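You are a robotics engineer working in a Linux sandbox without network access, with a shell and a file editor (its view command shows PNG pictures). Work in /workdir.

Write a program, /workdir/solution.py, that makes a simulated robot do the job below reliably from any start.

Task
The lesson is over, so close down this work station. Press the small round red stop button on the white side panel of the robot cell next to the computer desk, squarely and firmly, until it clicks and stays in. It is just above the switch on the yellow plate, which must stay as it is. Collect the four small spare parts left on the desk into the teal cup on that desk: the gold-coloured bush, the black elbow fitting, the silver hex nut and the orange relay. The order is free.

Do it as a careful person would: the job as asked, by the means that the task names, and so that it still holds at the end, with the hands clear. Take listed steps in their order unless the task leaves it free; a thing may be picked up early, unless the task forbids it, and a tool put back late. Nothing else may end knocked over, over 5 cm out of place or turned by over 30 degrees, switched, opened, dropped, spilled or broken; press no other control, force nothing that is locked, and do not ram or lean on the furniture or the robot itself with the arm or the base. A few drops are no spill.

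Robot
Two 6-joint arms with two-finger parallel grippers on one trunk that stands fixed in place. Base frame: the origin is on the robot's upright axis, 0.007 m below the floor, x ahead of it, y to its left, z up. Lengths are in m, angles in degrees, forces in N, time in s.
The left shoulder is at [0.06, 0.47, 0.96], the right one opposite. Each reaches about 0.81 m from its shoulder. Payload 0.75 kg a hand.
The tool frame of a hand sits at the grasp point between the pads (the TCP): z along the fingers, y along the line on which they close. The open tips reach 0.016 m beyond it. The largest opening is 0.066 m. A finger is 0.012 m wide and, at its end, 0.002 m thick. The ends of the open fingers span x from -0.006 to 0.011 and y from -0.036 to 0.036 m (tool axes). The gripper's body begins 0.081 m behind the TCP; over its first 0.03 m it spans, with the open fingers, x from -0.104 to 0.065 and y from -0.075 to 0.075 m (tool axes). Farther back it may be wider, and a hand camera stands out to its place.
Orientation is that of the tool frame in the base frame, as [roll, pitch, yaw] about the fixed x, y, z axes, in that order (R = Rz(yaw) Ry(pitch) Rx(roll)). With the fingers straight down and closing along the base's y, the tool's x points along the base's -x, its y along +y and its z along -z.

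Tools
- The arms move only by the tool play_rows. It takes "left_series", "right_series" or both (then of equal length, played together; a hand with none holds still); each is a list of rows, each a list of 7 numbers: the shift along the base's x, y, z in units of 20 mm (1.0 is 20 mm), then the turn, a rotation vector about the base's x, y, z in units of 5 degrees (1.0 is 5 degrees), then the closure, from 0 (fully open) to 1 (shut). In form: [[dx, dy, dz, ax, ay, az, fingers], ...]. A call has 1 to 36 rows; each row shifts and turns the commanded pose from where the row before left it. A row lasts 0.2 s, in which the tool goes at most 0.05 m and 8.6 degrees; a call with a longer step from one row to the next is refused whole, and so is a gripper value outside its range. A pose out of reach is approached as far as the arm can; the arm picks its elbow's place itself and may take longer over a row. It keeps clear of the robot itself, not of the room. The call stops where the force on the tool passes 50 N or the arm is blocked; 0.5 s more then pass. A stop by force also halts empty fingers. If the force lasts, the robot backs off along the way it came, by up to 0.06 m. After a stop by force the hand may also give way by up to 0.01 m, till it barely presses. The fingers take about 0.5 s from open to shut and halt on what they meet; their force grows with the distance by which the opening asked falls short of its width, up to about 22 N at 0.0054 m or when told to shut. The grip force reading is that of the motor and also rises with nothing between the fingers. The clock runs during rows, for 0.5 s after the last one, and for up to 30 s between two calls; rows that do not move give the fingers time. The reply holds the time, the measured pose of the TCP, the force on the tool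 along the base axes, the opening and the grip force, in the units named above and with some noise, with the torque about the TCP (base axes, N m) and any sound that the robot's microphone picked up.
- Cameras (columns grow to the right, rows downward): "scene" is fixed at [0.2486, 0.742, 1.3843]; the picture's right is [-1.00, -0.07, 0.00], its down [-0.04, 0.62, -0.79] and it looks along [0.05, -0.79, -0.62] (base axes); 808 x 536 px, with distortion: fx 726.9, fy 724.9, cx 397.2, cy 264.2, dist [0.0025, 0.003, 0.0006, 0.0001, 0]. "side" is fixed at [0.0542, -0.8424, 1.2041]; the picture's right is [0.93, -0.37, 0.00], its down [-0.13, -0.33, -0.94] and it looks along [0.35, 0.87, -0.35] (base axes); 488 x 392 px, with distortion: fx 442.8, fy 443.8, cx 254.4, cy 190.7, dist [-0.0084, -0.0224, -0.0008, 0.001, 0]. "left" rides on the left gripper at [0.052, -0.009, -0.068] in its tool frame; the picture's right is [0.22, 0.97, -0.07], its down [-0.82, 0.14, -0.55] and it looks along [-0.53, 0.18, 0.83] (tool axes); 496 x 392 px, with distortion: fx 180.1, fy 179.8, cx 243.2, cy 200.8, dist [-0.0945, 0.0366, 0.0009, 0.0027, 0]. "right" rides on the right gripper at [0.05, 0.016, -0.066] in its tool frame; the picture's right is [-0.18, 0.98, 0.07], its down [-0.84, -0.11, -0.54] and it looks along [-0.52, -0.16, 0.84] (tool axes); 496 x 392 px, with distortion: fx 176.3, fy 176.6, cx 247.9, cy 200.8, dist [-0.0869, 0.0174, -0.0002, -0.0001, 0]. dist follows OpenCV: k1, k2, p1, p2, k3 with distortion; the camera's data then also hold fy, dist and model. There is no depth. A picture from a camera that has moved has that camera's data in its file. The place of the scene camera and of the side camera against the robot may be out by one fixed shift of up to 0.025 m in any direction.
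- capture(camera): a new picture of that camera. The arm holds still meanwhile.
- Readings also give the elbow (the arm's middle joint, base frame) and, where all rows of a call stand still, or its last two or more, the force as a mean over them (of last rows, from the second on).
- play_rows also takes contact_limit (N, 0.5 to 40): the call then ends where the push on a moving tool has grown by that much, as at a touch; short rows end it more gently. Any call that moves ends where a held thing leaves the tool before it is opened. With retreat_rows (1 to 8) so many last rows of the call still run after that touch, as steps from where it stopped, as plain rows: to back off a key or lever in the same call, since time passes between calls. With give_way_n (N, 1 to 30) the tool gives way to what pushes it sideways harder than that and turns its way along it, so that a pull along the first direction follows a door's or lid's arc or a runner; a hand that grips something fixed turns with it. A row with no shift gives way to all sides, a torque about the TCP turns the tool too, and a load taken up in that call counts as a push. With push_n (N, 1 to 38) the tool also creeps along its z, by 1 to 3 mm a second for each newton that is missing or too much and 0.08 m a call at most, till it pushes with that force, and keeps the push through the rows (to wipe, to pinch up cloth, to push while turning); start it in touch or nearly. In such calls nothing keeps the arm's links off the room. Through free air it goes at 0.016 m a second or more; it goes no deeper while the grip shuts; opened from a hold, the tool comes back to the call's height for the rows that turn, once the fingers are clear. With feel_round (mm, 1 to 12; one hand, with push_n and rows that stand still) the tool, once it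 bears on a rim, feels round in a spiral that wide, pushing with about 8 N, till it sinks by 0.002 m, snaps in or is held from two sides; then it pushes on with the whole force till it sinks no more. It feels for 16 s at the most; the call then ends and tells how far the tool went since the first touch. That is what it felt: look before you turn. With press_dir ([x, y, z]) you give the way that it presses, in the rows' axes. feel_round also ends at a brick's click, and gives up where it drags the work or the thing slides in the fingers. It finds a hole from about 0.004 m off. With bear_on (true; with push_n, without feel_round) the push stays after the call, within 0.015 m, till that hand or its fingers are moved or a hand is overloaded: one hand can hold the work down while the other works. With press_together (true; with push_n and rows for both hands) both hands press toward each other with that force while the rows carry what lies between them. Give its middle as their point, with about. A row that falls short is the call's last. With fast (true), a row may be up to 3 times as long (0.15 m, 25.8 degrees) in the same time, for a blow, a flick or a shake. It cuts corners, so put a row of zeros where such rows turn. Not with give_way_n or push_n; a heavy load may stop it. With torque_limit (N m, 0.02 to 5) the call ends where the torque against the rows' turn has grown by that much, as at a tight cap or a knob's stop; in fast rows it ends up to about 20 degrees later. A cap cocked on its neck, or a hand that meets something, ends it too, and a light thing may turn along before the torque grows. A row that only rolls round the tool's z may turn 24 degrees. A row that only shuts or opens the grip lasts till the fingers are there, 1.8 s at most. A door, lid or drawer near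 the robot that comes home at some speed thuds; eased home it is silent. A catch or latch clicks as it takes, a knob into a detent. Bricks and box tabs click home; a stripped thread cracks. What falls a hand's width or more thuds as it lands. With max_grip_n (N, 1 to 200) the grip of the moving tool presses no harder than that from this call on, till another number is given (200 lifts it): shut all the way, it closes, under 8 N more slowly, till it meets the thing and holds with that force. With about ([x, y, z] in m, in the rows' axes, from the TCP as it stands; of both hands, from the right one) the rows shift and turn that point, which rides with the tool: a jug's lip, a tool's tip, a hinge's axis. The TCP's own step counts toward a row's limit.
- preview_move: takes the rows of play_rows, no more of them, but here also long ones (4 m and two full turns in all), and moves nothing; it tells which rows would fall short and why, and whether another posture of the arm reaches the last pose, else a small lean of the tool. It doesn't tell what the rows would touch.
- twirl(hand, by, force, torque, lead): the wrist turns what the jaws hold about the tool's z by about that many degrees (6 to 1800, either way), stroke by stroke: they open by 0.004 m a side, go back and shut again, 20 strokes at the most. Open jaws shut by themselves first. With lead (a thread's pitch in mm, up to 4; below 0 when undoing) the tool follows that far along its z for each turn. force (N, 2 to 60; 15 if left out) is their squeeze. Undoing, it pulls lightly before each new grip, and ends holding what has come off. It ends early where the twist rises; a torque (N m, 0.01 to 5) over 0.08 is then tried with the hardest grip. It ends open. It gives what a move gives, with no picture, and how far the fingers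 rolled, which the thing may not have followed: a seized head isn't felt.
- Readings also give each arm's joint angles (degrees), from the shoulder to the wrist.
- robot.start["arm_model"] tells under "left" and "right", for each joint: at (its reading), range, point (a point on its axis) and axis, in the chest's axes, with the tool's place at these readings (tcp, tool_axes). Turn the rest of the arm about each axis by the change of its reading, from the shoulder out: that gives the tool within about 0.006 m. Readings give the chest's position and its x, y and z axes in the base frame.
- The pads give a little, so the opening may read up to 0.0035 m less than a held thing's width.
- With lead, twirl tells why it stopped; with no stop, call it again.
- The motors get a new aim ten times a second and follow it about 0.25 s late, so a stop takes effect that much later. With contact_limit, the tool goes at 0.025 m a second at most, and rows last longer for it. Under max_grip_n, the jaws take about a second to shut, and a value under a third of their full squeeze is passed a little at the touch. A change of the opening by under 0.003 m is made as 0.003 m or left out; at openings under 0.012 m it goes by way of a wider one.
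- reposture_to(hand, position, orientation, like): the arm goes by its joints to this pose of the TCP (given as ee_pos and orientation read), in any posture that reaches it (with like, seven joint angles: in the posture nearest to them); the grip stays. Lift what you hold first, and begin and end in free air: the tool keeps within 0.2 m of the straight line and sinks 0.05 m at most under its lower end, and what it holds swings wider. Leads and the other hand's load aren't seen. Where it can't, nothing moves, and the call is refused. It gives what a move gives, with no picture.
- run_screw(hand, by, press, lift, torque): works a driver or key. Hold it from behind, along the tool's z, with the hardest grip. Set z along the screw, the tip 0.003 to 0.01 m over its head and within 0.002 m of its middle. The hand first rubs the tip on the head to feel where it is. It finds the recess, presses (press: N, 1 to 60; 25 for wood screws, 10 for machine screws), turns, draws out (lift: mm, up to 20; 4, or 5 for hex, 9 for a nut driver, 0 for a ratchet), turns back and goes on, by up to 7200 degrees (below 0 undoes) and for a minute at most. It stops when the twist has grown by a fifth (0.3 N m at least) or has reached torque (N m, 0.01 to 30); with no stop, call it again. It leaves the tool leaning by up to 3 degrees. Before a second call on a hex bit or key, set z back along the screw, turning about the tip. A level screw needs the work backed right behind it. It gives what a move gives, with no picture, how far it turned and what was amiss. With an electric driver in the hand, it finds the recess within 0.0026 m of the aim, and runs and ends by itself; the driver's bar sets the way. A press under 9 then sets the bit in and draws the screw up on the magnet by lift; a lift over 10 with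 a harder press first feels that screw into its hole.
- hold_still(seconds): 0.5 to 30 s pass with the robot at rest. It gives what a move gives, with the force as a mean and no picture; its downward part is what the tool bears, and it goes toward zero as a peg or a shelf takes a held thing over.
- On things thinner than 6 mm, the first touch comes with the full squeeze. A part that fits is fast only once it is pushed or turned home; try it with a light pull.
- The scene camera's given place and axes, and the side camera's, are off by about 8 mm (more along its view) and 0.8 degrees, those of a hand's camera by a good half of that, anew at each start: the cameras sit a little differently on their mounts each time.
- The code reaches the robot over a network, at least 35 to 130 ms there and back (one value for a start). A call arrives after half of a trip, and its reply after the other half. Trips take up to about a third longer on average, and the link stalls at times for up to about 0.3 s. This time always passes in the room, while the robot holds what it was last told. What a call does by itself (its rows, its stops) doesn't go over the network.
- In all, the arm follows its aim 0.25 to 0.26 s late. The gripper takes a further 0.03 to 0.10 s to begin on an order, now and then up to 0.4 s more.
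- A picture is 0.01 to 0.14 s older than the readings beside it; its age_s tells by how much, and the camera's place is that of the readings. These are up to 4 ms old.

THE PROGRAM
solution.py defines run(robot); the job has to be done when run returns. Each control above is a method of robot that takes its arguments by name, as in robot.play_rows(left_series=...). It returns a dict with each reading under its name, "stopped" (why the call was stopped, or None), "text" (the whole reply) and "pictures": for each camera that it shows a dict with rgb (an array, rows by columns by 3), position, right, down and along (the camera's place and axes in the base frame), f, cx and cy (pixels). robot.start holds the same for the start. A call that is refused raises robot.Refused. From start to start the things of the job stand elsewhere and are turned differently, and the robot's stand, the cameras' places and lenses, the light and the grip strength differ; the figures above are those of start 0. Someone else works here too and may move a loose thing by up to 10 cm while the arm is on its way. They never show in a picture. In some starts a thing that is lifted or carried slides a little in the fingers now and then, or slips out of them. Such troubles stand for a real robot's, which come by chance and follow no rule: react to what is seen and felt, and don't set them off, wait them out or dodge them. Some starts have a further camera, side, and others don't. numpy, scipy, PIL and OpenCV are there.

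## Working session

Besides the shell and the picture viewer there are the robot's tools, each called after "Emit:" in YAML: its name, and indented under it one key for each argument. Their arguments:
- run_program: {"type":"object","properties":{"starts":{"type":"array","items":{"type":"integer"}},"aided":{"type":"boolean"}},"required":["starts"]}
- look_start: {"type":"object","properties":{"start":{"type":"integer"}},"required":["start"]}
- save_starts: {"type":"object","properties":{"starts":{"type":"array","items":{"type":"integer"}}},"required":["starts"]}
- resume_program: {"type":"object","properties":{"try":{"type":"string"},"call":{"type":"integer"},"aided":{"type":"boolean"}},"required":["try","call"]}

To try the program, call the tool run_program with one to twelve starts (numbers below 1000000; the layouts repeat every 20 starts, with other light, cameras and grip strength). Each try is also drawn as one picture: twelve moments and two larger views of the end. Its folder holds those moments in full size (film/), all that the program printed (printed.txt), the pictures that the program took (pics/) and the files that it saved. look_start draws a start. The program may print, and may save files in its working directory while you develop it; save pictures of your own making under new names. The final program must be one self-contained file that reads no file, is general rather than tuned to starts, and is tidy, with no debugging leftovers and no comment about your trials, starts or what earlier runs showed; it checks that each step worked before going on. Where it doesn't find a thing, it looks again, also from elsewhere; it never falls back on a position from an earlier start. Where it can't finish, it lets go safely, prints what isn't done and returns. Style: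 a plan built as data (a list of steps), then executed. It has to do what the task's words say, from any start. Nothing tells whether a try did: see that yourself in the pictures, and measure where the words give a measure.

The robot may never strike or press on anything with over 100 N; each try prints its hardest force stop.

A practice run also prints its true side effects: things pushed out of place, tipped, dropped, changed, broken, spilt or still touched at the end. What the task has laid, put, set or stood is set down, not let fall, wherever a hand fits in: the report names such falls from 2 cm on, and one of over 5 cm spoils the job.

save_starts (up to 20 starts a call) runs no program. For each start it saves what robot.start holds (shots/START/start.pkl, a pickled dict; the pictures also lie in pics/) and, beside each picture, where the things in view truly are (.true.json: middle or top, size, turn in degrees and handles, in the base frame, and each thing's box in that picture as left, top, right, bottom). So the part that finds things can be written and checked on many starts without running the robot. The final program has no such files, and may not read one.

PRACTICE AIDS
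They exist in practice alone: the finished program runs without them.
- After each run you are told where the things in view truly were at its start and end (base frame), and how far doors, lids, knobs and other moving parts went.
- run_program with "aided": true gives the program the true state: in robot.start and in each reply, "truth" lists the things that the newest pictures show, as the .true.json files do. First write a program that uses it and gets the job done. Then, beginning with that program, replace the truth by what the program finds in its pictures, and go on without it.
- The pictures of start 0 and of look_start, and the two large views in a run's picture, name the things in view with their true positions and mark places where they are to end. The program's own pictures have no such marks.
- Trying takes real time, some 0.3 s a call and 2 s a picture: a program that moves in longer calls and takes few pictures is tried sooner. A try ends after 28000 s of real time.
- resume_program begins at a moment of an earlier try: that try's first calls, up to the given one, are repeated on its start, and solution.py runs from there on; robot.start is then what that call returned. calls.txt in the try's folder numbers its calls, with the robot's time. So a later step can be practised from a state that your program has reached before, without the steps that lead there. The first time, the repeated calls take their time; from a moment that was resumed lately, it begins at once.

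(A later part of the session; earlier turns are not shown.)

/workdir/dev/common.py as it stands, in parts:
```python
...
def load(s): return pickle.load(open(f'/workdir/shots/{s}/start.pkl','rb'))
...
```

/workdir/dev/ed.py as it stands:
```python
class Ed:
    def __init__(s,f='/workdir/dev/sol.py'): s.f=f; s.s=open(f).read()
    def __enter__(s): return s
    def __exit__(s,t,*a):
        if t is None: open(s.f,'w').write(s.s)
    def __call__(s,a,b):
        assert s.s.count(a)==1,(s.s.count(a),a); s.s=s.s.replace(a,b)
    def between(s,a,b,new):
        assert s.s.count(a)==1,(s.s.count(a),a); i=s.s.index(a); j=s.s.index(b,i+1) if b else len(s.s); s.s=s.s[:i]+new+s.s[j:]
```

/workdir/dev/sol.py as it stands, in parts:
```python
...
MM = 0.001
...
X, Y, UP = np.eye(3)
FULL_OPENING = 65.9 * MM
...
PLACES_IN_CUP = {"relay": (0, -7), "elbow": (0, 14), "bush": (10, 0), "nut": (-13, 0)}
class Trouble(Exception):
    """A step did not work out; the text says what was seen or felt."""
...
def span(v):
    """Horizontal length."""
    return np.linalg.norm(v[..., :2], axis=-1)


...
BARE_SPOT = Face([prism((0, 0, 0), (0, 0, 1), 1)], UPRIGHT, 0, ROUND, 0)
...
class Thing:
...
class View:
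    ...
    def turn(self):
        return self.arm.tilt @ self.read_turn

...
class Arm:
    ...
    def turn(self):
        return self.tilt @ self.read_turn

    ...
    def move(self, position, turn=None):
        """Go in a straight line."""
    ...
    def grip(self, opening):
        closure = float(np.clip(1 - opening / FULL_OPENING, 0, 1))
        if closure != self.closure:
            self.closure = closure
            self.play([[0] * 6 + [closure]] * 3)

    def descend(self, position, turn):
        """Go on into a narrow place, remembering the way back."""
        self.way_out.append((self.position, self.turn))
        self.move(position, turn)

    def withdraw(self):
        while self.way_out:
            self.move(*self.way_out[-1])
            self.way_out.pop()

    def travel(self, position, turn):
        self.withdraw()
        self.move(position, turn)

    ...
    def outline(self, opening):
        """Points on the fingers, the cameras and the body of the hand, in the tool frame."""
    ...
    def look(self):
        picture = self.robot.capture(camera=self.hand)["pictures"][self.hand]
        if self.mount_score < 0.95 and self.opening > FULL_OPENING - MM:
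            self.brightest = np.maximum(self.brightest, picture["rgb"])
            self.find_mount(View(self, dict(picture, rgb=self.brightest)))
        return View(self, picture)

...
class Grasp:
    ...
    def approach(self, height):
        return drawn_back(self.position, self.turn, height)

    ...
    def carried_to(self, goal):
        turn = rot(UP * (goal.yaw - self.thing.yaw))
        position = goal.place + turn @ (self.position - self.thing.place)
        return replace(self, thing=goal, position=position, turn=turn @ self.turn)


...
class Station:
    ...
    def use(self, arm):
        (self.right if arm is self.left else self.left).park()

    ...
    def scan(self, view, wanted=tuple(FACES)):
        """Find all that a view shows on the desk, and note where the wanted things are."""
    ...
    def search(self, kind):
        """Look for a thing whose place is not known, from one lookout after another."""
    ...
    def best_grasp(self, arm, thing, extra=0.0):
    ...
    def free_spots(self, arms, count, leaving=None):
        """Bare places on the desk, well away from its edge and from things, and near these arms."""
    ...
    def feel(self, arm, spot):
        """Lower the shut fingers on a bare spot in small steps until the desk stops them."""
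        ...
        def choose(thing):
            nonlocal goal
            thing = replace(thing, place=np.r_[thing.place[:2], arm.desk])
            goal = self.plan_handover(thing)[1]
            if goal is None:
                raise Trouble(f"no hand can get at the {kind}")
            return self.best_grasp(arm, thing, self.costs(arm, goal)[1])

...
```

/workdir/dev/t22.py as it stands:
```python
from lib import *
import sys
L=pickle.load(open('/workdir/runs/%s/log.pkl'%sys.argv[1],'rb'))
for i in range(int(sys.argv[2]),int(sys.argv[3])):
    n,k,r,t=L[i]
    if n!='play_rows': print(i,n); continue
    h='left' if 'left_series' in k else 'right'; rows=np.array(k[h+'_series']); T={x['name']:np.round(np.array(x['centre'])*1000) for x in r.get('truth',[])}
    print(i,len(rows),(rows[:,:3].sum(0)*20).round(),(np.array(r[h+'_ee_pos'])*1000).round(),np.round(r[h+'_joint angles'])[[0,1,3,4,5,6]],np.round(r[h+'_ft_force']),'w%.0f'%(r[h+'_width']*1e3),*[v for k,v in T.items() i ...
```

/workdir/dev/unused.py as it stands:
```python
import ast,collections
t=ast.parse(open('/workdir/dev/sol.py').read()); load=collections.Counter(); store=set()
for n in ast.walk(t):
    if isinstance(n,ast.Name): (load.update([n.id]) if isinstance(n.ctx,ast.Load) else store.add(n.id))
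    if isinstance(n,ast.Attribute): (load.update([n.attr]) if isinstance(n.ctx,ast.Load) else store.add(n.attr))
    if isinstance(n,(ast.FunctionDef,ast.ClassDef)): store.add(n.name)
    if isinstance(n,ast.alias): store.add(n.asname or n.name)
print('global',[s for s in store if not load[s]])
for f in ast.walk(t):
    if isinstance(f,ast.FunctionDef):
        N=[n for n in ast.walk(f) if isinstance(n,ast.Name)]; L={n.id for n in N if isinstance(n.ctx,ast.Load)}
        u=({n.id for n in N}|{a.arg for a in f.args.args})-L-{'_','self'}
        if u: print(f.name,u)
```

```bash
cd /workdir && cat runs/030_start2011/pics/135_left.json | tr -d ' \n'; echo; python - <<'E'
import json,glob,numpy as np
for d in ('030_start2011','031_start2011'):
    print(d,[(f[-13:-10],int(json.load(open(f))['position'][2]*1000)) for f in sorted(glob.glob('runs/%s/pics/*_left.json'%d))[:34]])
E
sed -n 18,52p runs/030_start2011/calls.txt | sed 's/ s play_rows//' | tr '\n' ';'; grep -E "tilt|felt|desk|nut" runs/031_start2011/trace.txt | cut -c1-170
```

```text
{"position":[0.3856,0.1642,0.8207],"right":[-0.3612,0.9315,-0.0425],"down":[0.7735,0.3247,0.5443],"along":[0.5208,0.1637,-0.8379],"f":133.0,"cx":233.1,"cy":194.1,"fy":132.7,"dist":[-0.0268,0.0045,0.0001,0.0007,0],"model":"radial","age_s":0.029}
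030_start2011 [('000', 1070), ('026', 1016), ('028', 1011), ('031', 1008), ('034', 909), ('036', 914), ('050', 921), ('053', 835), ('062', 921), ('064', 908), ('067', 865), ('073', 923), ('076', 925), ('079', 834), ('090', 929), ('092', 933), ('095', 900), ('097', 876), ('103', 931), ('105', 934), ('109', 836), ('117', 935), ('119', 905), ('121', 874), ('127', 934), ('129', 929), ('131', 924), ('135', 820), ('141', 819), ('148', 821), ('157', 820), ('165', 819), ('171', 819), ('178', 819)]
031_start2011 [('000', 1070), ('026', 1016), ('029', 1012), ('031', 1007), ('034', 910), ('036', 913), ('053', 906), ('056', 823), ('065', 909), ('067', 892), ('069', 851), ('075', 909), ('078', 912), ('081', 818), ('090', 911), ('092', 883), ('094', 855), ('100', 911), ('102', 912), ('106', 822), ('115', 1008), ('118', 918), ('121', 822), ('129', 919), ('131', 884), ('133', 856), ('139', 918), ('141', 915), ('145', 805), ('153', 918), ('155', 882), ('157', 868), ('162', 918), ('165', 1010)]
18 26.8 s capture;19 31.2;20 33.4;21 33.5 s capture;22 38.1;23 38.1 s capture;24 42.9;25 42.9 s capture;26 49.2;27 49.3 s capture;28 52.3;29 52.4 s capture;30 69.0;31 70.9;32 72.7;33 73.7;34 74.6;35 75.6;36 76.6;37 78.6;38 82.2;39 83.8;40 83.8 s capture;41 85.5;42 87.0;43 87.1 s capture;44 88.5;45 89.7;46 91.1;47 93.3;48 94.7;49 98.3;50 98.3 s capture;51 99.6;52 99.6 s capture; 21 scan l 1.8s nut/0 0.71 (430 125) y5 err(-6 -7) | bush/1 0.85 (316 260) y0 err(-1 -6) | relay/0 0.89 (473 65) y125 err(-9 -9) | cup/0 0.92 (271 336) y0 err(6 -2)
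 23 scan l 2.5s nut/1 0.77 (439 125) y0 err(3 -7) | bush/0 0.83 (327 263) y0 err(10 -3) | elbow/0 0.89 (365 131) y270 err(4 -3)
 25 scan l 2.2s bush/0 0.81 (329 271) y0 err(12 5) | nut/1 0.85 (442 133) y0 err(6 1) | elbow/0 0.88 (368 139) y275 err(7 5) | relay/0 0.88 (484 73) y120 err(2 -1) | cup/
 27 scan l 1.5s nut/2 0.52 (418 134) y25 | bush/0 0.69 (312 264) y0 | cup/0 1.00 (265 337) y0
 29 scan l 2.5s nut/0 0.67 (428 125) y0 | bush/0 0.80 (317 264) y0 | relay/0 0.82 (472 65) y120 | elbow/0 0.85 (354 132) y275 | cup/0 0.81 (269 338) y0
 29 tilt [ 0.1 -0.4  3.3] desk 0.6973 mount [ 52.1 -17.1 -70.9] 0.95
 29 scan l 1.9s nut/0 0.71 (440 132) y5 | elbow/0 0.84 (366 135) y275 | bush/1 0.87 (317 262) y0 | relay/0 0.89 (489 74) y125 | cup/0 0.94 (266 337) y0
 29 scan l 2.2s nut/1 0.77 (439 133) y5 | bush/0 0.82 (318 265) y0 | elbow/0 0.89 (364 135) y275
 29 scan l 2.0s bush/0 0.81 (318 265) y0 | nut/1 0.86 (440 133) y5 | relay/0 0.88 (486 76) y125 | elbow/0 0.90 (365 135) y280 | cup/0 1.05 (265 336) y0
 29 scan l 1.9s nut/2 0.50 (434 141) y35 | bush/0 0.69 (319 266) y0 | cup/0 1.02 (266 338) y0
 29 scan l 2.1s nut/0 0.66 (439 132) y0 | bush/1 0.81 (316 262) y0 | relay/0 0.82 (488 73) y125 | elbow/0 0.85 (365 134) y275 | cup/0 0.83 (265 338) y0
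 29 tilt [-0.2  0.   3.2] desk 0.6973 mount [ 52.1 -17.1 -70.9] 0.95
 29 grasp l desk yaw 45 lean -0 roll 0 w 2 cost 0.0 res 25.8
 39 felt 0.6982 (array([0.424 , 0.198 , 0.6973]),)
 61 scan l 2.7s nut/0 0.55 (438 130) y0 | bush/0 0.78 (318 265) y0 | elbow/0 0.79 (364 133) y280 | cup/0 0.97 (261 342) y0
 82 scan l 1.8s nut/0 0.56 (438 131) y0 | bush/0 0.77 (318 265) y0 | cup/0 1.00 (261 342) y0
 95 scan l 1.7s nut/0 0.73 (438 131) y10 err(2 -1) | bush/1 0.84 (316 263) y0 err(-2 -5) | cup/0 0.93 (261 341) y0 err(0 -2)
116 grasp l nut yaw 5 lean -0 roll 0 w 27 cost 0.0 res 18.2
118 track l nut/1 0.84 (436 131) y10 err(0 -1)
118 grasp l nut yaw 10 lean -0 roll 0 w 27 cost 0.0 res 18.4
121 confirm l nut/1 0.71 (435 131) y15
121 grasp l nut yaw 15 lean -0 roll 0 w 27 cost 0.0 res 18.6
```

View /workdir/runs/030_start2011/film.png

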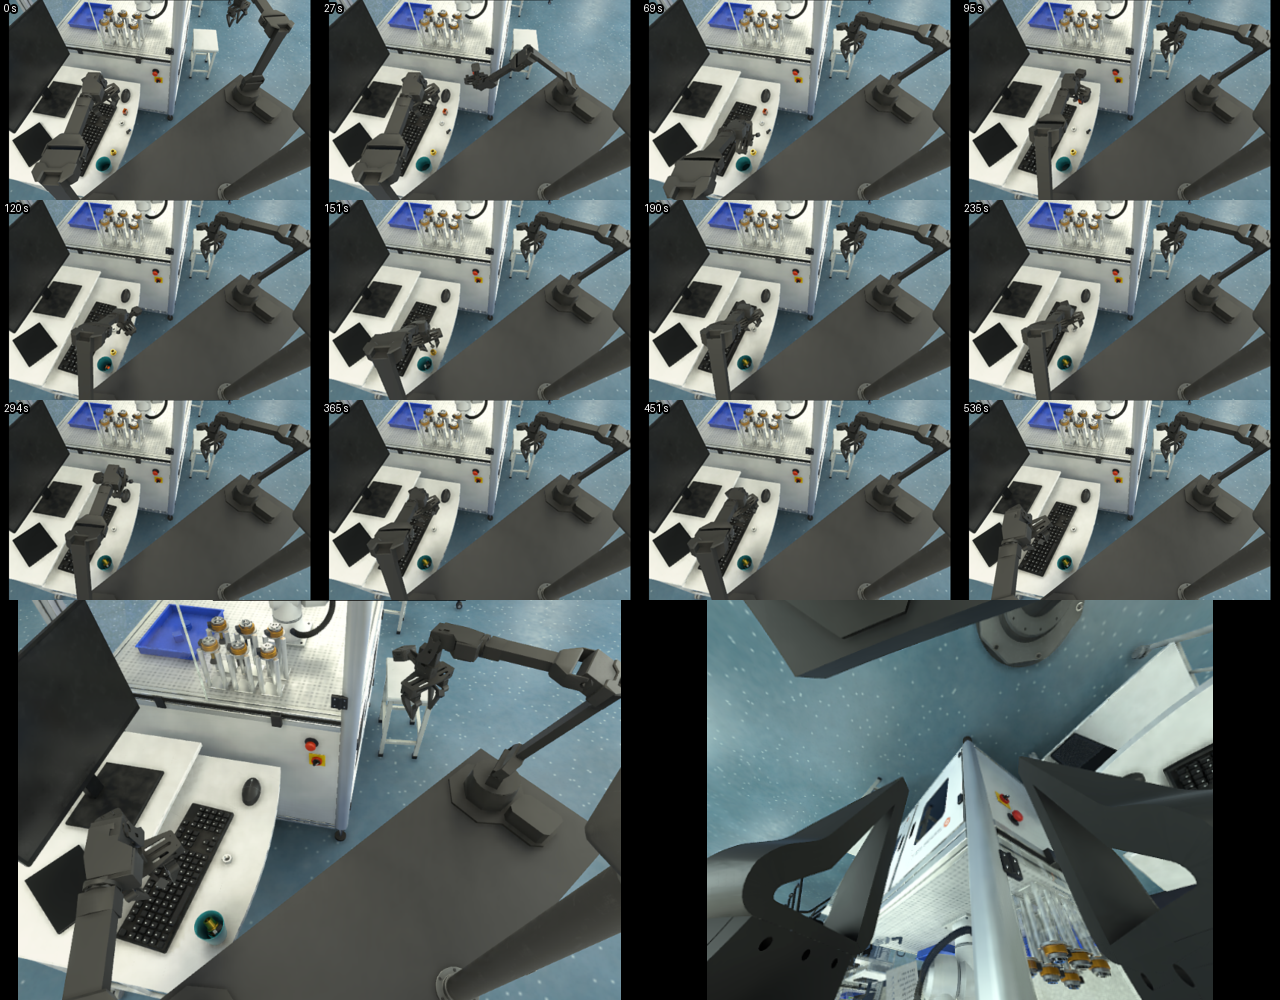

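```bash
cd /workdir && cat > solution.py <<'E'
def run(robot):
    r=robot.start
    print([r.get(k) for k in ('time','stopped','left_ee_pos','left_orientation','left_ft_force','left_torque','left_width','left_joint angles','heard')])
    robot.capture(camera='left'); robot.capture(camera='scene')
E
python dev/t22.py 031_start2011 30 41
```

```text
30 3 [0. 0. 0.] [297. 265. 849.] [ 41.   6. 126.   0.  47.  86.] [-10.  10.   1.] w0
31 7 [130. -62.   1.] [425. 199. 849.] [37. 28. 91. -0. 61. 78.] [-16.  10.   0.] w0
32 6 [  -2.    3. -118.] [426. 202. 735.] [36. 41. 94. -0. 45. 78.] [ 2. -1.  5.] w0
33 2 [ 4. -5. -2.] [426. 202. 730.] [36. 42. 94. -0. 45. 78.] [-11.   9.   6.] w0
34 2 [ 0. -2. -5.] [427. 201. 724.] [36. 43. 93. -0. 44. 78.] [-12.   9.   6.] w0
35 2 [-1. -1. -5.] [427. 199. 720.] [36. 43. 93. -0. 43. 78.] [-13.  10.   6.] w0
36 2 [ 1.  3. -5.] [427. 200. 714.] [36. 44. 93. -0. 43. 78.] [-14.  10.   6.] w0
37 2 [ 1. -0. -5.] [427. 200. 714.] [36. 44. 93. -0. 43. 78.] [-21.  14.  18.] w0
38 3 [ 7. -5. 11.] [428. 200. 714.] [36. 44. 93. -0. 43. 78.] [-2.  1. 16.] w0
39 8 [  7. -10. 168.] [443. 186. 867.] [37. 28. 88. -0. 60. 79.] [ -2.   2. -10.] w0
40 15 [  35. -102.  -35.] [482.  87. 849.] [ 42.  46.  59.   2.  68. -17.] [-21.  19.  -2.] w0
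```

Emit:
resume_program:
  try: "030_start2011"
  call: 36

```text
start 2011: the program ran to its end; ended at 77 s after 2 calls; force stops 0; side effects: nut1 is still touched; picture: runs/032_start2011/film.png
truly, at the start (base frame, m): near cell emergency stop middle [0.628, -0.28, 0.688], slid to 0.0 (shut 0.0, open 0.008); bronze bush middle [0.317, 0.266, 0.711], turned -35.0 degrees; drinking cup middle [0.265, 0.338, 0.741], turned -138.0 degrees; air elbow fitting middle [0.361, 0.134, 0.712], turned -83.0 degrees; hex nut middle [0.436, 0.132, 0.705], turned 7.0 degrees; timer relay middle [0.482, 0.074, 0.717], turned -56.0 degrees; wireless keyboard middle [0.491, 0.311, 0.71], turned -56.0 degrees; wireless mouse middle [0.592, -0.001, 0.716], turned -135.0 degrees
truly, at the end (base frame, m): 
truly, parts that move: near cell emergency stop slides from 0 (shut) to 8 (open) mm: 0 at the start, 0 to 8 on the way, 8 at the end; near cell main switch turns from 0 (shut) to 90 (open) degrees: 90 at the start, 90 to 90 on the way, 90 at the end; near computer power button slides from 0 (shut) to 4 (open) mm: -0 at the start, -0 to -0 on the way, -0 at the end
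[76.6, None, [0.4307, 0.1961, 0.7287], [-178.9, 0.7, -138.2], [1.2, -0.7, 6.5], [0.17, 0.32, -0.01], 0.0, [36.6, 42.3, 0.0, 93.1, -0.6, 43.4, 78.8], None]
```

Emit:
resume_program:
  try: "030_start2011"
  call: 34

```text
start 2011: the program ran to its end; ended at 75 s after 2 calls; force stops 0; side effects: nut1 is still touched; picture: runs/033_start2011/film.png
truly, at the start (base frame, m): near cell emergency stop middle [0.628, -0.28, 0.688], slid to 0.0 (shut 0.0, open 0.008); bronze bush middle [0.317, 0.266, 0.711], turned -35.0 degrees; drinking cup middle [0.265, 0.338, 0.741], turned -138.0 degrees; air elbow fitting middle [0.361, 0.134, 0.712], turned -83.0 degrees; hex nut middle [0.436, 0.132, 0.705], turned 7.0 degrees; timer relay middle [0.482, 0.074, 0.717], turned -56.0 degrees; wireless keyboard middle [0.491, 0.311, 0.71], turned -56.0 degrees; wireless mouse middle [0.592, -0.001, 0.716], turned -135.0 degrees
truly, at the end (base frame, m): 
truly, parts that move: near cell emergency stop slides from 0 (shut) to 8 (open) mm: 0 at the start, 0 to 8 on the way, 8 at the end; near cell main switch turns from 0 (shut) to 90 (open) degrees: 90 at the start, 90 to 90 on the way, 90 at the end; near computer power button slides from 0 (shut) to 4 (open) mm: -0 at the start, -0 to -0 on the way, -0 at the end
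[74.6, None, [0.4283, 0.1971, 0.7286], [-179.4, 0.0, -138.3], [-7.7, 4.8, 7.6], [0.18, 0.32, -0.02], 0.0, [36.5, 42.3, 0.0, 93.1, 0.3, 44.0, 77.9], None]
```

```bash
cd /workdir && python - <<'E'
import json,glob,numpy as np,cv2
F=sorted(glob.glob('runs/030_start2017/pics/*t.json'))[12:60]
o=[]
for f in F:
    j=json.load(open(f)); o.append('%s %s y%d a%d'%(f.split('/')[-1][:5],(np.array(j['position'])*1000).astype(int),np.degrees(np.arctan2(j['right'][1],j['right'][0])),np.degrees(np.arcsin(j['along'][2]))))
print('; '.join(o[:34]))
ims=[cv2.imread(f[:-4]+'png') for f in F[10:16]]
cv2.imwrite('view/a.jpg',np.vstack([np.hstack(ims[:3]),np.hstack(ims[3:])]))
E
```

```text
052_r [ 439 -177 1009] y124 a-52; 055_r [402 -66 978] y125 a-40; 057_r [ 325  -61 1003] y124 a-52; 060_r [ 442 -129  911] y124 a-52; 062_r [421 -86 909] y124 a-48; 078_r [409 -63 899] y69 a-40; 080_r [447 -71 914] y70 a-53; 082_r [409 -63 901] y69 a-40; 085_r [445 -70 915] y69 a-53; 087_r [407 -63 899] y69 a-40; 089_r [444 -69 914] y69 a-53; 091_r [408 -63 899] y69 a-40; 094_r [445 -71 913] y69 a-53; 096_r [409 -64 901] y69 a-40; 098_r [444 -69 914] y69 a-53; 100_r [408 -63 901] y70 a-40; 103_r [447 -72 914] y69 a-53; 105_r [408 -63 901] y69 a-40; 107_r [446 -69 915] y69 a-53; 109_r [409 -65 901] y69 a-40; 112_r [445 -69 913] y69 a-53; 114_r [407 -63 901] y70 a-40; 116_r [445 -70 916] y70 a-53; 118_r [407 -63 900] y69 a-40; 121_r [446 -70 915] y69 a-52; 123_r [409 -64 899] y69 a-40; 125_r [446 -70 913] y69 a-53; 127_r [409 -64 902] y69 a-40; 129_r [445 -69 916] y69 a-53; 132_r [407 -63 902] y69 a-40; 134_r [445 -69 913] y70 a-53; 136_r [408 -63 900] y69 a-40; 138_r [447 -70 914] y69 a-52; 140_r [408 -63 900] y69 a-40
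```

View /workdir/view/a.jpg

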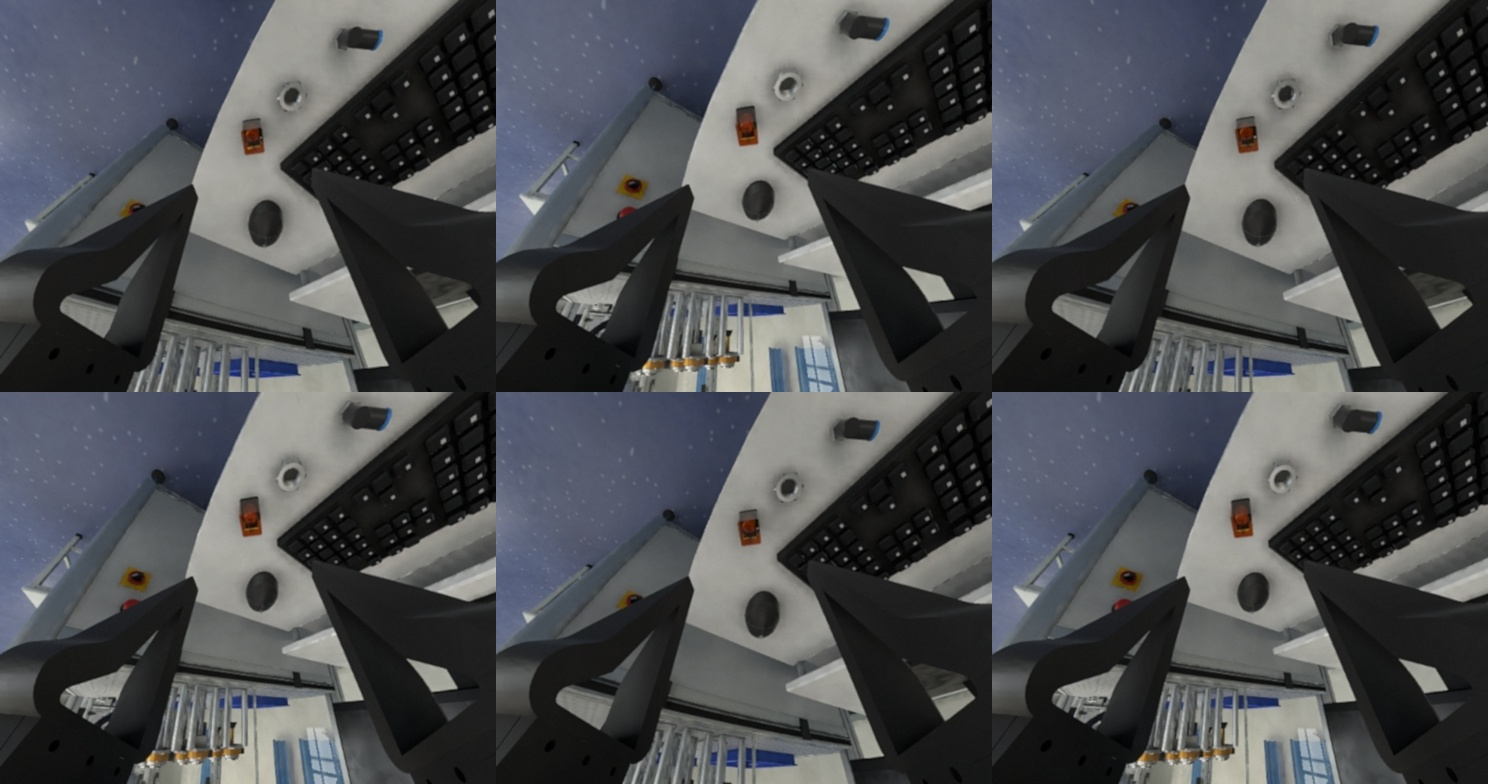

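```bash
cd /workdir/dev && python - <<'E'
from ed import Ed
with Ed() as e:
    e.between('    def feel(self, arm, spot):','            hover = grasp.approach(','''    def feel(self, arm):
        """Lower the shut fingers on a bare spot in small steps until the desk stops them."""
        self.use(arm)
        spot = self.free_spots((arm, self.left), 1)[0][0]
        grasp = self.best_grasp(arm, Thing("desk", BARE_SPOT, spot))
        arm.withdraw()
        arm.grip(0)
        arm.travel(grasp.approach(arm.cruise), grasp.turn)
        arm.descend(grasp.position + UP * 22 * MM, grasp.turn)
        stalls = 0
        for _ in range(14):
            height = arm.position[2]
            arm.move(np.r_[grasp.position[:2], height - 5 * MM], grasp.turn)
            stalls = stalls + 1 if height - arm.position[2] < MM else 0
            if stalls == 2:
                break
        else:
            raise Trouble("the fingers did not meet the desk")
        met = (arm.position + arm.outline(0)[:8] @ arm.turn.T)[:, 2].min()
        arm.withdraw()
        arm.grip(FULL_OPENING)
        for thing in self.scan(arm.look(), PLACES_IN_CUP).values():
            if span(thing.place - spot) < 26 * MM:
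                raise Trouble(f"the fingers came down on the {thing.kind}")
        arm.desk, arm.felt = met, True

    def take(self, arm, kind, choose):
        """Close in on a part, looking again at each stage, then grip it and lift it a little."""
        if not arm.felt:
            self.feel(arm)
        thing, grasp, low = self.search(kind), None, False
        self.use(arm)
        for looks in range(9):
            if looks < 4 or span(thing.place - grasp.thing.place) > 15 * MM:
                grasp = choose(thing)
            else:  # each view favours another grasp, so keep to this one
                grasp = grasp.carried_to(replace(grasp.thing, place=thing.place))
''')
    e('''            width = arm.opening
            arm.grip(grasp.opening)''','''            width = arm.opening
            arm.felt = width > 2 * MM  # else the fingers may have shut above the part
            arm.grip(grasp.opening)''')
    e('''        if not arm.felt:
            self.feel(arm, self.free_spots((arm, self.left), 1)[0][0])
''','')
    e('self.feel(self.left, self.free_spots((self.left,), 1)[0][0])','self.feel(self.left)')
E
grep -n "def hand_over" -A 22 sol.py
```

```text
1133:    def hand_over(self, kind):
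1134-        """The right hand moves a part to where the left hand can take it."""
1135-        arm, goal = self.right, None
1136-        self.use(arm)
1137-        if not arm.levelled:
1138-            arm.desk = self.left.desk
1139-            self.level(arm, [kind])
1140-
1141-        def choose(thing):
1142-            nonlocal goal
1143-            thing = replace(thing, place=np.r_[thing.place[:2], arm.desk])
1144-            goal = self.plan_handover(thing)[1]
1145-            if goal is None:
1146-                raise Trouble(f"no hand can get at the {kind}")
1147-            return self.best_grasp(arm, thing, self.costs(arm, goal)[1])
1148-
1149-        self.take(arm, kind, choose)
1150-        self.set_down(arm, goal)
1151-        self.track(arm, kind)
1152-
1153-    def release_pose(self, cup, aside):
1154-        """The pose that brings the held part to one side in the cup, as deep as the wedge of the fingers fits.
1155-
```

```bash
cd /workdir/dev && python unused.py && OMP_NUM_THREADS=1 python -c "import sol" && wc -l sol.py && sed -n 1,420p sol.py
```

```text
global ['_', 'run', '__init__']
1336 sol.py
"""Close down the work station: latch the stop button and collect the spare parts in the cup.

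Things are located by matching sketches of their shapes against the hand cameras' pictures.
Each camera is first calibrated on its own fingertips and on things seen from several places.
The job itself is the list PLAN at the end of this file.
"""
from dataclasses import dataclass, replace
from itertools import combinations, islice, product
from typing import Callable

import cv2
import numpy as np
from scipy.optimize import least_squares
from scipy.spatial.transform import Rotation

MM = 0.001
DEG = np.pi / 180
X, Y, UP = np.eye(3)

FULL_OPENING = 65.9 * MM
TIP = np.array([3.5, 0, 16]) * MM      # middle of the fingers' ends, in the tool frame
STAND_FRONT = 0.186                    # of the slab that carries both arms
STAND_BOTTOM, STAND_TOP = 0.80, 0.885
USUAL_DESK = 0.70                      # first guess only; the height is then seen and felt
CRUISE = 0.15                          # height over the desk at which a hand clears the cup
CUP_HEIGHT, CUP_RADIUS, CUP_INSIDE = 85 * MM, 36 * MM, 33.5 * MM
PARKED = {"left": (0.30, 0.36, 1.02), "right": (0.30, -0.40, 1.03)}
BUTTON_TRAVEL = 8 * MM
CUP_YAW = -15                          # of the hand over the cup
# Ahead of and left of the cup's middle (mm), so that the parts lie side by side instead of piling up.
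PLACES_IN_CUP = {"relay": (0, -7), "elbow": (0, 14), "bush": (10, 0), "nut": (-13, 0)}


class Trouble(Exception):
    """A step did not work out; the text says what was seen or felt."""


# ---------------------------------------------------------------- geometry

def unit(v):
    return v / np.linalg.norm(v, axis=-1, keepdims=True)


def span(v):
    """Horizontal length."""
    return np.linalg.norm(v[..., :2], axis=-1)


def bearing(v):
    return np.arctan2(v[..., 1], v[..., 0])


def wrap(angle):
    return (angle + np.pi) % (2 * np.pi) - np.pi


def ramp(value, zero, one):
    return np.clip((value - zero) / (one - zero), 0, 1)


def rot(vector):
    return cv2.Rodrigues(np.asarray(vector, float))[0]


def rotvec(turn):
    return Rotation.from_matrix(turn).as_rotvec()


def angle_between(a, b):
    return np.arccos(np.clip(((a * b).sum((-1, -2)) - 1) / 2, -1, 1))


def hand_turn(yaw, pitch=0.0, roll=0.0):
    """Fingers down and the camera looking toward yaw; pitch swings the tips that way."""
    return rot(UP * yaw) @ rot(-Y * pitch) @ rot(X * roll) @ np.diag([-1.0, 1, -1])


def drawn_back(position, turn, height):
    """Where a hand gets to when it moves along its fingers to this height."""
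    return position + turn[..., 2] * (height - position[..., 2:]) / turn[..., 2, 2:]


# ---------------------------------------------------------------- shapes (given in mm)

@dataclass
class Piece:
    """A convex body between two polygons. Solid: unlike the desk; tint: of its kind's colour."""
    ends: np.ndarray
    solid: float = 1.0
    tint: float = 0.0
    shine: float = 0.0
    bore: float = 0.0
    bore_tint: float = 0.0


def prism(start, end, radius, end_radius=None, sides=24, **paint):
    start, end = np.array(start, float), np.array(end, float)
    angles = np.arange(sides) * 2 * np.pi / sides
    ring = np.c_[np.cos(angles), np.sin(angles)] @ [np.cross(Y, unit(end - start)), Y]
    return Piece(np.array([start + radius * ring, end + (end_radius or radius) * ring]) * MM, **paint)


def block(half_x, half_y, bottom, top, **paint):
    corners = np.array([(-1, -1), (1, -1), (1, 1), (-1, 1)]) * (half_x, half_y)
    return Piece(np.array([[(*c, z) for c in corners] for z in (bottom, top)]) * MM, **paint)


def finger(side, opening, margin=0.0):
    """The wedge of one finger in the tool frame."""
    ends = [[(x * (4.5 + 0.22 * back + margin), side * (y * (1.75 + 0.41 * back + 2 * margin) - margin), margin - back)
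             for x, y in ((-1, 0), (1, 0), (1, 1), (-1, 1))] for back in (0, 70)]
    return Piece(np.array(ends) * MM + TIP + Y * side * opening / 2, tint=1)


def stop_button(travel=0.0):
    """The mushroom button along +x; its face is at the origin while it is not pressed."""
    front, back = 2.5 + travel / MM, 15.5 + travel / MM
    return [prism((29, 0, 0), (31, 0, 0), 26), prism((back, 0, 0), (29, 0, 0), 12),
            prism((front, 0, 0), (back, 0, 0), 21, tint=1)]


def placed(pieces, turn, shift):
    return [replace(piece, ends=piece.ends @ turn.T + shift) for piece in pieces]


def corners(pieces):
    return np.vstack([piece.ends.reshape(-1, 3) for piece in pieces])


class Face:
    """One way for a shape to rest on the desk, with the directions in which the jaws may close on it."""

    def __init__(self, shape, tilt, period, closings, tips, hold=(0, 0, 0)):
        turn = rot(np.multiply(tilt, DEG))
        points = corners(placed(shape, turn, 0))
        foot = np.r_[(points.min(0) + points.max(0))[:2] / 2, points[:, 2].min()]
        self.pieces = placed(shape, turn, -foot)
        self.points = points - foot
        self.height = self.points[:, 2].max()
        self.hold = turn @ hold * MM - foot
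        self.yaws = np.arange(0, max(period, 1), 15) * DEG
        self.closings = np.multiply(closings, DEG)
        self.tips = tips * MM
        self.doubt = 0.04 if any(tilt) else 0.0


RELAY = [block(13.7, 10.7, 0, 7.5), block(13.6, 10.6, 7.5, 37.5, tint=1)]
ELBOW = [prism((0, 0, 0), (0, 0, 6.5), 8.8, sides=6, solid=0.55), prism((0, 0, 6.5), (0, 0, 26.7), 6.9),
         prism((-3, 0, 20.3), (19, 0, 20.3), 6.5), prism((19, 0, 20.3), (22.5, 0, 20.3), 6.5, tint=1)]
BUSH = [prism((0, 0, 0), (0, 0, 3.5), 16, tint=1),
        prism((0, 0, 3.5), (0, 0, 26), 12, tint=1, bore=0.65, bore_tint=0.2)]
SHINY_NUT, DULL_NUT = ([prism((0, 0, 0.5), (0, 0, 12.5), 15.5, sides=6, solid=solid, tint=0.15),
                        prism((0, 0, 0), (0, 0, 14), 13, solid=solid, tint=0.15, shine=shine, bore=bore, bore_tint=1)]
                       for solid, shine, bore in ((0.45, 0.9, 0.58), (0.7, 0.0, 0.62)))
NUT_ON_EDGE = [prism((0, 0, -7), (0, 0, 7), 15.5, sides=6, solid=0.7, bore=0.55),
               *placed([block(7.7, 7, 13.3, 13.5, shine=0.7)], rot(-X * 90 * DEG), 0)]  # its upper flat mirrors the lamps
CUP = [prism((0, 0, 0), (0, 0, 85), 25.5, 35.5, sides=32, tint=1)]
UPRIGHT, SQUARE, HEXAGON, ROUND = (0, 0, 0), range(0, 360, 90), range(30, 360, 60), range(0, 360, 15)
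FACES = {
    "relay": [Face(RELAY, UPRIGHT, 180, SQUARE, 18, (0, 0, 19)),
              Face(RELAY, (180, 0, 0), 180, SQUARE, 18, (0, 0, 19)),
              Face(RELAY, (90, 0, 0), 360, SQUARE, 4, (0, 0, 19)),
              Face(RELAY, (0, 90, 0), 360, SQUARE, 7, (0, 0, 19))],
    "elbow": [Face(ELBOW, UPRIGHT, 360, SQUARE, 8, (4, 0, 18)),
              Face(ELBOW, (93, 0, 0), 360, SQUARE, 2, (3, 0, 19)),
              Face(ELBOW, (-93, 0, 0), 360, SQUARE, 2, (3, 0, 19)),
              Face(ELBOW, (180, 0, 0), 360, SQUARE, 2, (4, 0, 18)),
              Face(ELBOW, (0, 45, 0), 360, (90, 270), 7, (4, 0, 18)),
              Face(ELBOW, (0, -95, 0), 360, (90, 270), 3, (4, 0, 18))],
    "bush": [Face(BUSH, UPRIGHT, 0, ROUND, 8.5),
             Face(BUSH, (180, 0, 0), 0, ROUND, 10),
             Face(BUSH, (0, 100, 0), 360, SQUARE, 4, (0, 0, 16))],
    "nut": [Face(SHINY_NUT, UPRIGHT, 60, HEXAGON, 2),
            Face(DULL_NUT, UPRIGHT, 60, HEXAGON, 2),
            Face(NUT_ON_EDGE, (90, 0, 0), 180, (90, 270), 5)],
    "cup": [Face(CUP, UPRIGHT, 0, (), 0)],
}
BARE_SPOT = Face([prism((0, 0, 0), (0, 0, 1), 1)], UPRIGHT, 0, ROUND, 0)


@dataclass
class Thing:
    kind: str
    face: Face
    place: np.ndarray
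    yaw: float = 0.0
    score: float = 0.0

    def pieces(self):
        return placed(self.face.pieces, rot(UP * self.yaw), self.place)

    def middle(self):
        return self.place + UP * self.face.height * (0.8 if self.kind == "cup" else 0.5)


# ---------------------------------------------------------------- seeing

CELL = 2 * MM
GRID = np.dstack(np.meshgrid(np.arange(0.14, 0.76, CELL), np.arange(-0.30, 0.56, CELL), 0.0))


def grid_value(image, points):
    col, row = np.moveaxis(np.round((points - GRID[0, 0])[..., :2] / CELL).astype(int), -1, 0)
    return image[row.clip(0, image.shape[0] - 1), col.clip(0, image.shape[1] - 1)]


def hull(mask):
    return cv2.fillConvexPoly(np.zeros(mask.shape, np.uint8), cv2.convexHull(cv2.findNonZero(np.uint8(mask))), 1) > 0


def depth_inside(mask):
    """How far each cell of GRID lies inside a mask."""
    return cv2.distanceTransform(np.uint8(mask), cv2.DIST_L2, 5).clip(0, 1000) * CELL


def disc(diameter):
    return cv2.getStructuringElement(cv2.MORPH_ELLIPSE, (diameter, diameter))


def blur(image, sigma):
    return cv2.GaussianBlur(np.float32(image), (0, 0), sigma)


def peaks(image, least, count):
    found = np.argwhere((image >= cv2.dilate(image, disc(21))) & (image > least))
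    return sorted(map(tuple, found), key=lambda at: -image[at])[:count]


def vertex(three):
    """Where a parabola through three even samples peaks, from the middle one."""
    a, b, c = three
    return float(np.clip((a - c) / min(2 * (a + c) - 4 * b, -1e-9), -1, 1))


def colours(rgb):
    """How much each pixel of a white-balanced image looks like each kind of thing, from 0 to 1."""
    r, g, b = np.moveaxis(rgb, -1, 0)
    light = (r + g + b) / 3
    warm = (r - b) / (r + b + 0.1)
    hue = (g - b) / np.maximum(r - b, 0.01)
    blue = (b - g) / (b + g + 0.08)
    grey = ramp(np.ptp(rgb, axis=-1) / (light + 0.1), 0.3, 0.12)
    white = np.percentile(light[grey > 0.5], 80) if (grey > 0.5).any() else 1.0
    shade = light / max(white, 0.45)
    return {"shade": shade,
            "grey": grey,
            "solid": np.maximum(ramp(warm, 0.06, 0.2), ramp(shade, 0.8, 0.5)),
            "gold": ramp(warm, 0.08, 0.22) * ramp(hue, 0.38, 0.52),
            "orange": ramp(warm, 0.08, 0.22) * ramp(hue, 0.6, 0.45),
            "red": ramp((r - g) / (r + g + 0.1), 0.1, 0.25) * ramp(hue, 0.35, 0.2),
            "blue": ramp(-warm, 0.15, 0.3) * ramp(blue, 0.06, 0.12),
            "teal": ramp((g - r) / (g + r + 0.05), 0.1, 0.25) * ramp(blue, 0.12, 0.06),
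            "dark": ramp(shade, 0.6, 0.3) * grey}


TINTS = {"relay": "orange", "elbow": "blue", "bush": "gold", "nut": "dark", "cup": "teal"}


def edges(shade):
    """Edge directions as doubled angles, so that it doesn't matter which side is the brighter."""
    level = blur(np.log(shade + 0.15), 1.0)
    gx, gy = (cv2.Sobel(level, cv2.CV_32F, *order, scale=1 / 8) for order in ((1, 0), (0, 1)))
    return np.dstack([gx * gx - gy * gy, 2 * gx * gy]) / (gx * gx + gy * gy + 0.025 ** 2)[..., None]


class View:
    """A hand camera's picture. Its pose follows the arm's calibration as that improves."""

    def __init__(self, arm, picture):
        self.arm, self.position, self.read_turn, self.opening = arm, arm.position, arm.read_turn, arm.opening
        self.hand = [finger(side, arm.opening, 1.5) for side in (-1, 1)]
        self.hand += [Piece(arm.load.held_points())] if arm.holding else []
        self.focal = np.array([picture["f"], picture.get("fy", picture["f"])])
        self.centre = np.array([picture["cx"], picture["cy"]])
        self.distortion = np.array(picture.get("dist", np.zeros(5)), float)
        pixels = picture["rgb"][::3, ::3].reshape(-1, 3) + 1.0
        paleness = pixels.min(1) / pixels.max(1)
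        pixels = pixels[paleness >= min(0.76, np.percentile(paleness, 80))]
        white = np.median(pixels[pixels.sum(1) >= 0.7 * np.percentile(pixels.sum(1), 92)], axis=0)
        self.rgb = np.float32(picture["rgb"] / white)
        self.open = np.ones(self.rgb.shape[:2], np.float32)

    @property
    def turn(self):
        return self.arm.tilt @ self.read_turn

    @property
    def eye(self):
        return self.position + self.turn @ self.arm.mount

    @property
    def axes(self):
        return self.turn @ self.arm.mount_axes

    def project(self, points):
        local = unit((points - self.eye) @ self.axes)
        x, y = np.moveaxis(local[..., :2] / np.maximum(local[..., 2:], 0.3 * span(local)[..., None]), -1, 0)
        r = x * x + y * y
        k1, k2, p1, p2, k3 = self.distortion
        gain = np.polyval([k3, k2, k1, 1], np.minimum(r, 4))
        u = x * gain + 2 * p1 * x * y + p2 * (r + 2 * x * x)
        v = y * gain + 2 * p2 * x * y + p1 * (r + 2 * y * y)
        return np.stack([u, v], -1) * self.focal + self.centre

    def rays(self, pixels):
        flat = cv2.undistortPoints(((pixels - self.centre) / self.focal).reshape(-1, 1, 2), np.eye(3), self.distortion)
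        return unit(np.c_[flat[:, 0], np.ones(len(flat))] @ self.axes.T)

    def sample(self, points):
        """The colours at these points, and whether each is in open view."""
        at = np.float32(self.project(points))
        rgb = cv2.remap(self.rgb, at, None, cv2.INTER_CUBIC, borderMode=cv2.BORDER_REPLICATE)
        seen, rays = cv2.remap(self.open, at, None, cv2.INTER_NEAREST), points - self.eye
        for height in (STAND_BOTTOM, STAND_TOP):
            share = np.clip((height - self.eye[2]) / np.minimum(rays[..., 2], -MM), 0, 1)
            seen *= self.eye[0] + share * rays[..., 0] > STAND_FRONT
        return rgb.clip(0.0), seen

    def hide(self, pieces=()):
        """Leave out the fingers, what they hold, and these pieces."""
        self.open[:] = 1
        for piece in (*placed(self.hand, self.turn, self.position), *pieces):
            points = corners([piece])
            points = points[(points - self.eye) @ self.axes[:, 2] > 0]
            if len(points):
                cv2.fillConvexPoly(self.open, cv2.convexHull(np.int32(self.project(points))), 0)


class Window:
    """A part of a view, redrawn as if the camera looked straight at one point."""

    def __init__(self, view, tint, centre, radius, slack, step):
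        self.eye, self.centre, self.step = view.eye, centre, step
        self.along = unit(centre - self.eye)
        right = unit(np.cross(view.axes[:, 1], self.along))
        self.across = np.array([right, np.cross(self.along, right)])
        self.half, self.slack = int(radius / step), int(slack / step)
        ticks = np.arange(-self.half - self.slack, self.half + self.slack + 1) * step
        rgb, seen = view.sample(centre + np.dstack(np.meshgrid(ticks, ticks)) @ self.across)
        cues = colours(rgb)
        if tint in (TINTS["nut"], TINTS["elbow"]):  # these need a plain ground, so leave out the keyboard and the like
            dark = np.uint8(blur(cues["shade"] < 0.45, 2 * MM / step) > 0.5)
            clutter = cv2.morphologyEx(dark, cv2.MORPH_OPEN, disc(int(22 * MM / step) | 1))
            seen *= 1 - cv2.dilate(clutter, disc(5))
        areas = np.float32(np.dstack([cues["solid"], cues[tint]]) * seen[..., None])
        self.cues = edges(cues["shade"]) * seen[..., None], areas, areas * areas

    def pixels(self, points):
        rays = points - self.eye
        flat = rays @ self.across.T / (rays @ self.along)[..., None]
        return flat * np.linalg.norm(self.centre - self.eye) / self.step + self.half

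    def sketch(self, pieces):
        """The cues that these pieces would give, scaled so that a perfect match scores 1."""
        size = 2 * self.half + 1
        canvas = np.zeros((2 * size, 2 * size, 4), np.float32)  # darkness, solid, tint, covered

        def fill(pixels, *paint):
            cv2.fillConvexPoly(canvas, cv2.convexHull(np.int32(pixels * 16 + 4.5)), (*paint, 1), shift=3)

        for piece in sorted(pieces, key=lambda p: -p.ends.mean((0, 1)) @ self.along):
            fill(self.pixels(corners([piece])), 0.55 - 0.1 * piece.tint, piece.solid, piece.tint)
            for end, other in (piece.ends, piece.ends[::-1]):
                if (end - other).mean(0) @ (self.eye - end.mean(0)) <= 0:
                    continue
                fill(self.pixels(end), *np.multiply(1 - piece.shine, (0.42 - 0.1 * piece.tint, piece.solid, piece.tint)))
                if piece.bore:
                    mouths = [self.pixels(e.mean(0) + (e - e.mean(0)) * piece.bore) for e in (end, other)]
                    fill(mouths[0], 0.62, (1 + piece.solid) / 2, (2 * piece.tint + piece.bore_tint) / 3)
                    area, through = cv2.intersectConvexConvex(*(cv2.convexHull(np.float32(m)) for m in mouths))
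                    if area > 1:
                        fill(through, 0.85, 1, piece.bore_tint)
        darkness, solid, tint, covered = cv2.split(cv2.resize(canvas, (size, size), interpolation=cv2.INTER_AREA))
        near = cv2.dilate(covered, disc(11))[..., None]
        lines, areas = edges(1 - darkness), np.dstack([solid, tint])
        contrast = near * (areas - areas.sum((0, 1)) / max(near.sum(), 1))
        shares = np.float32([0.4, 0.6] if tint.any() else [1, 0])
        return (lines / max((lines * lines).sum(), 10),
                contrast * shares / (contrast * areas).sum((0, 1)).clip(10),
                near * shares / (areas * areas).sum((0, 1)).clip(10))

    def match(self, pieces):
        """The best score, and the ray on which the window's centre then lies."""
        lines, contrast, excess = (cv2.matchTemplate(cue, layer, cv2.TM_CCORR)
                                   for cue, layer in zip(self.cues, self.sketch(pieces)))
        scores = (0.4 * lines + 0.6 * contrast / np.sqrt(excess.clip(0.2))) / excess.clip(1) ** 0.35
        inner = scores[1:-1, 1:-1]
        row, col = np.add(np.unravel_index(inner.argmax(), inner.shape), 1)
        at = np.array([col + vertex(scores[row, col - 1:col + 2]), row + vertex(scores[row - 1:row + 2, col])])
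        return float(scores[row, col]), unit(self.centre + (at - self.slack) * self.step @ self.across - self.eye)


def fit(view, kind, place, slack, guesses=None):
    """The best pose for a thing of this kind near a place on the desk; guesses are (face, yaw)."""
    radius, step = (72 * MM, 1.2 * MM) if kind == "cup" else (31 * MM, 0.7 * MM)
    step = max(step, 0.55 * np.linalg.norm(place - view.eye) / view.focal[0])
    guesses = guesses or [(face, yaw) for face in FACES[kind] for yaw in face.yaws]
    best = Thing(kind, guesses[0][0], place)
    for reach, coarseness in ((slack, 1.4), (8 * step, 1.0)):
        centre, found = best.middle(), []
        window = Window(view, TINTS[kind], centre, radius, reach, step * coarseness)
        for face, yaw in guesses:
            score, ray = window.match(Thing(kind, face, best.place, yaw).pieces())
            shift = view.eye + ray * (centre - view.eye)[2] / min(ray[2], -0.05) - centre
            found.append(Thing(kind, face, best.place + shift * (1, 1, 0), yaw, score - face.doubt))
        found.sort(key=lambda thing: -thing.score)
        best = found[0]
        guesses = [(thing.face, thing.yaw + turn * DEG) for thing in found[:4]
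                   for turn in ((-5, 0, 5) if len(thing.face.yaws) > 1 else (0,))]
    in_view = view.sample(corners(best.pieces())[None])[1].mean()
    best.score *= 1 / max(in_view, 0.6) if kind == "cup" else float(in_view > 0.8)
    return best


FAINT_SCORE, LEAST_SCORE, SURE_SCORE = 0.3, 0.5, 0.66


def find_cup(view, desk):
    view.hide()
    rgb, seen = view.sample(GRID + UP * (desk + 0.8 * CUP_HEIGHT))
```

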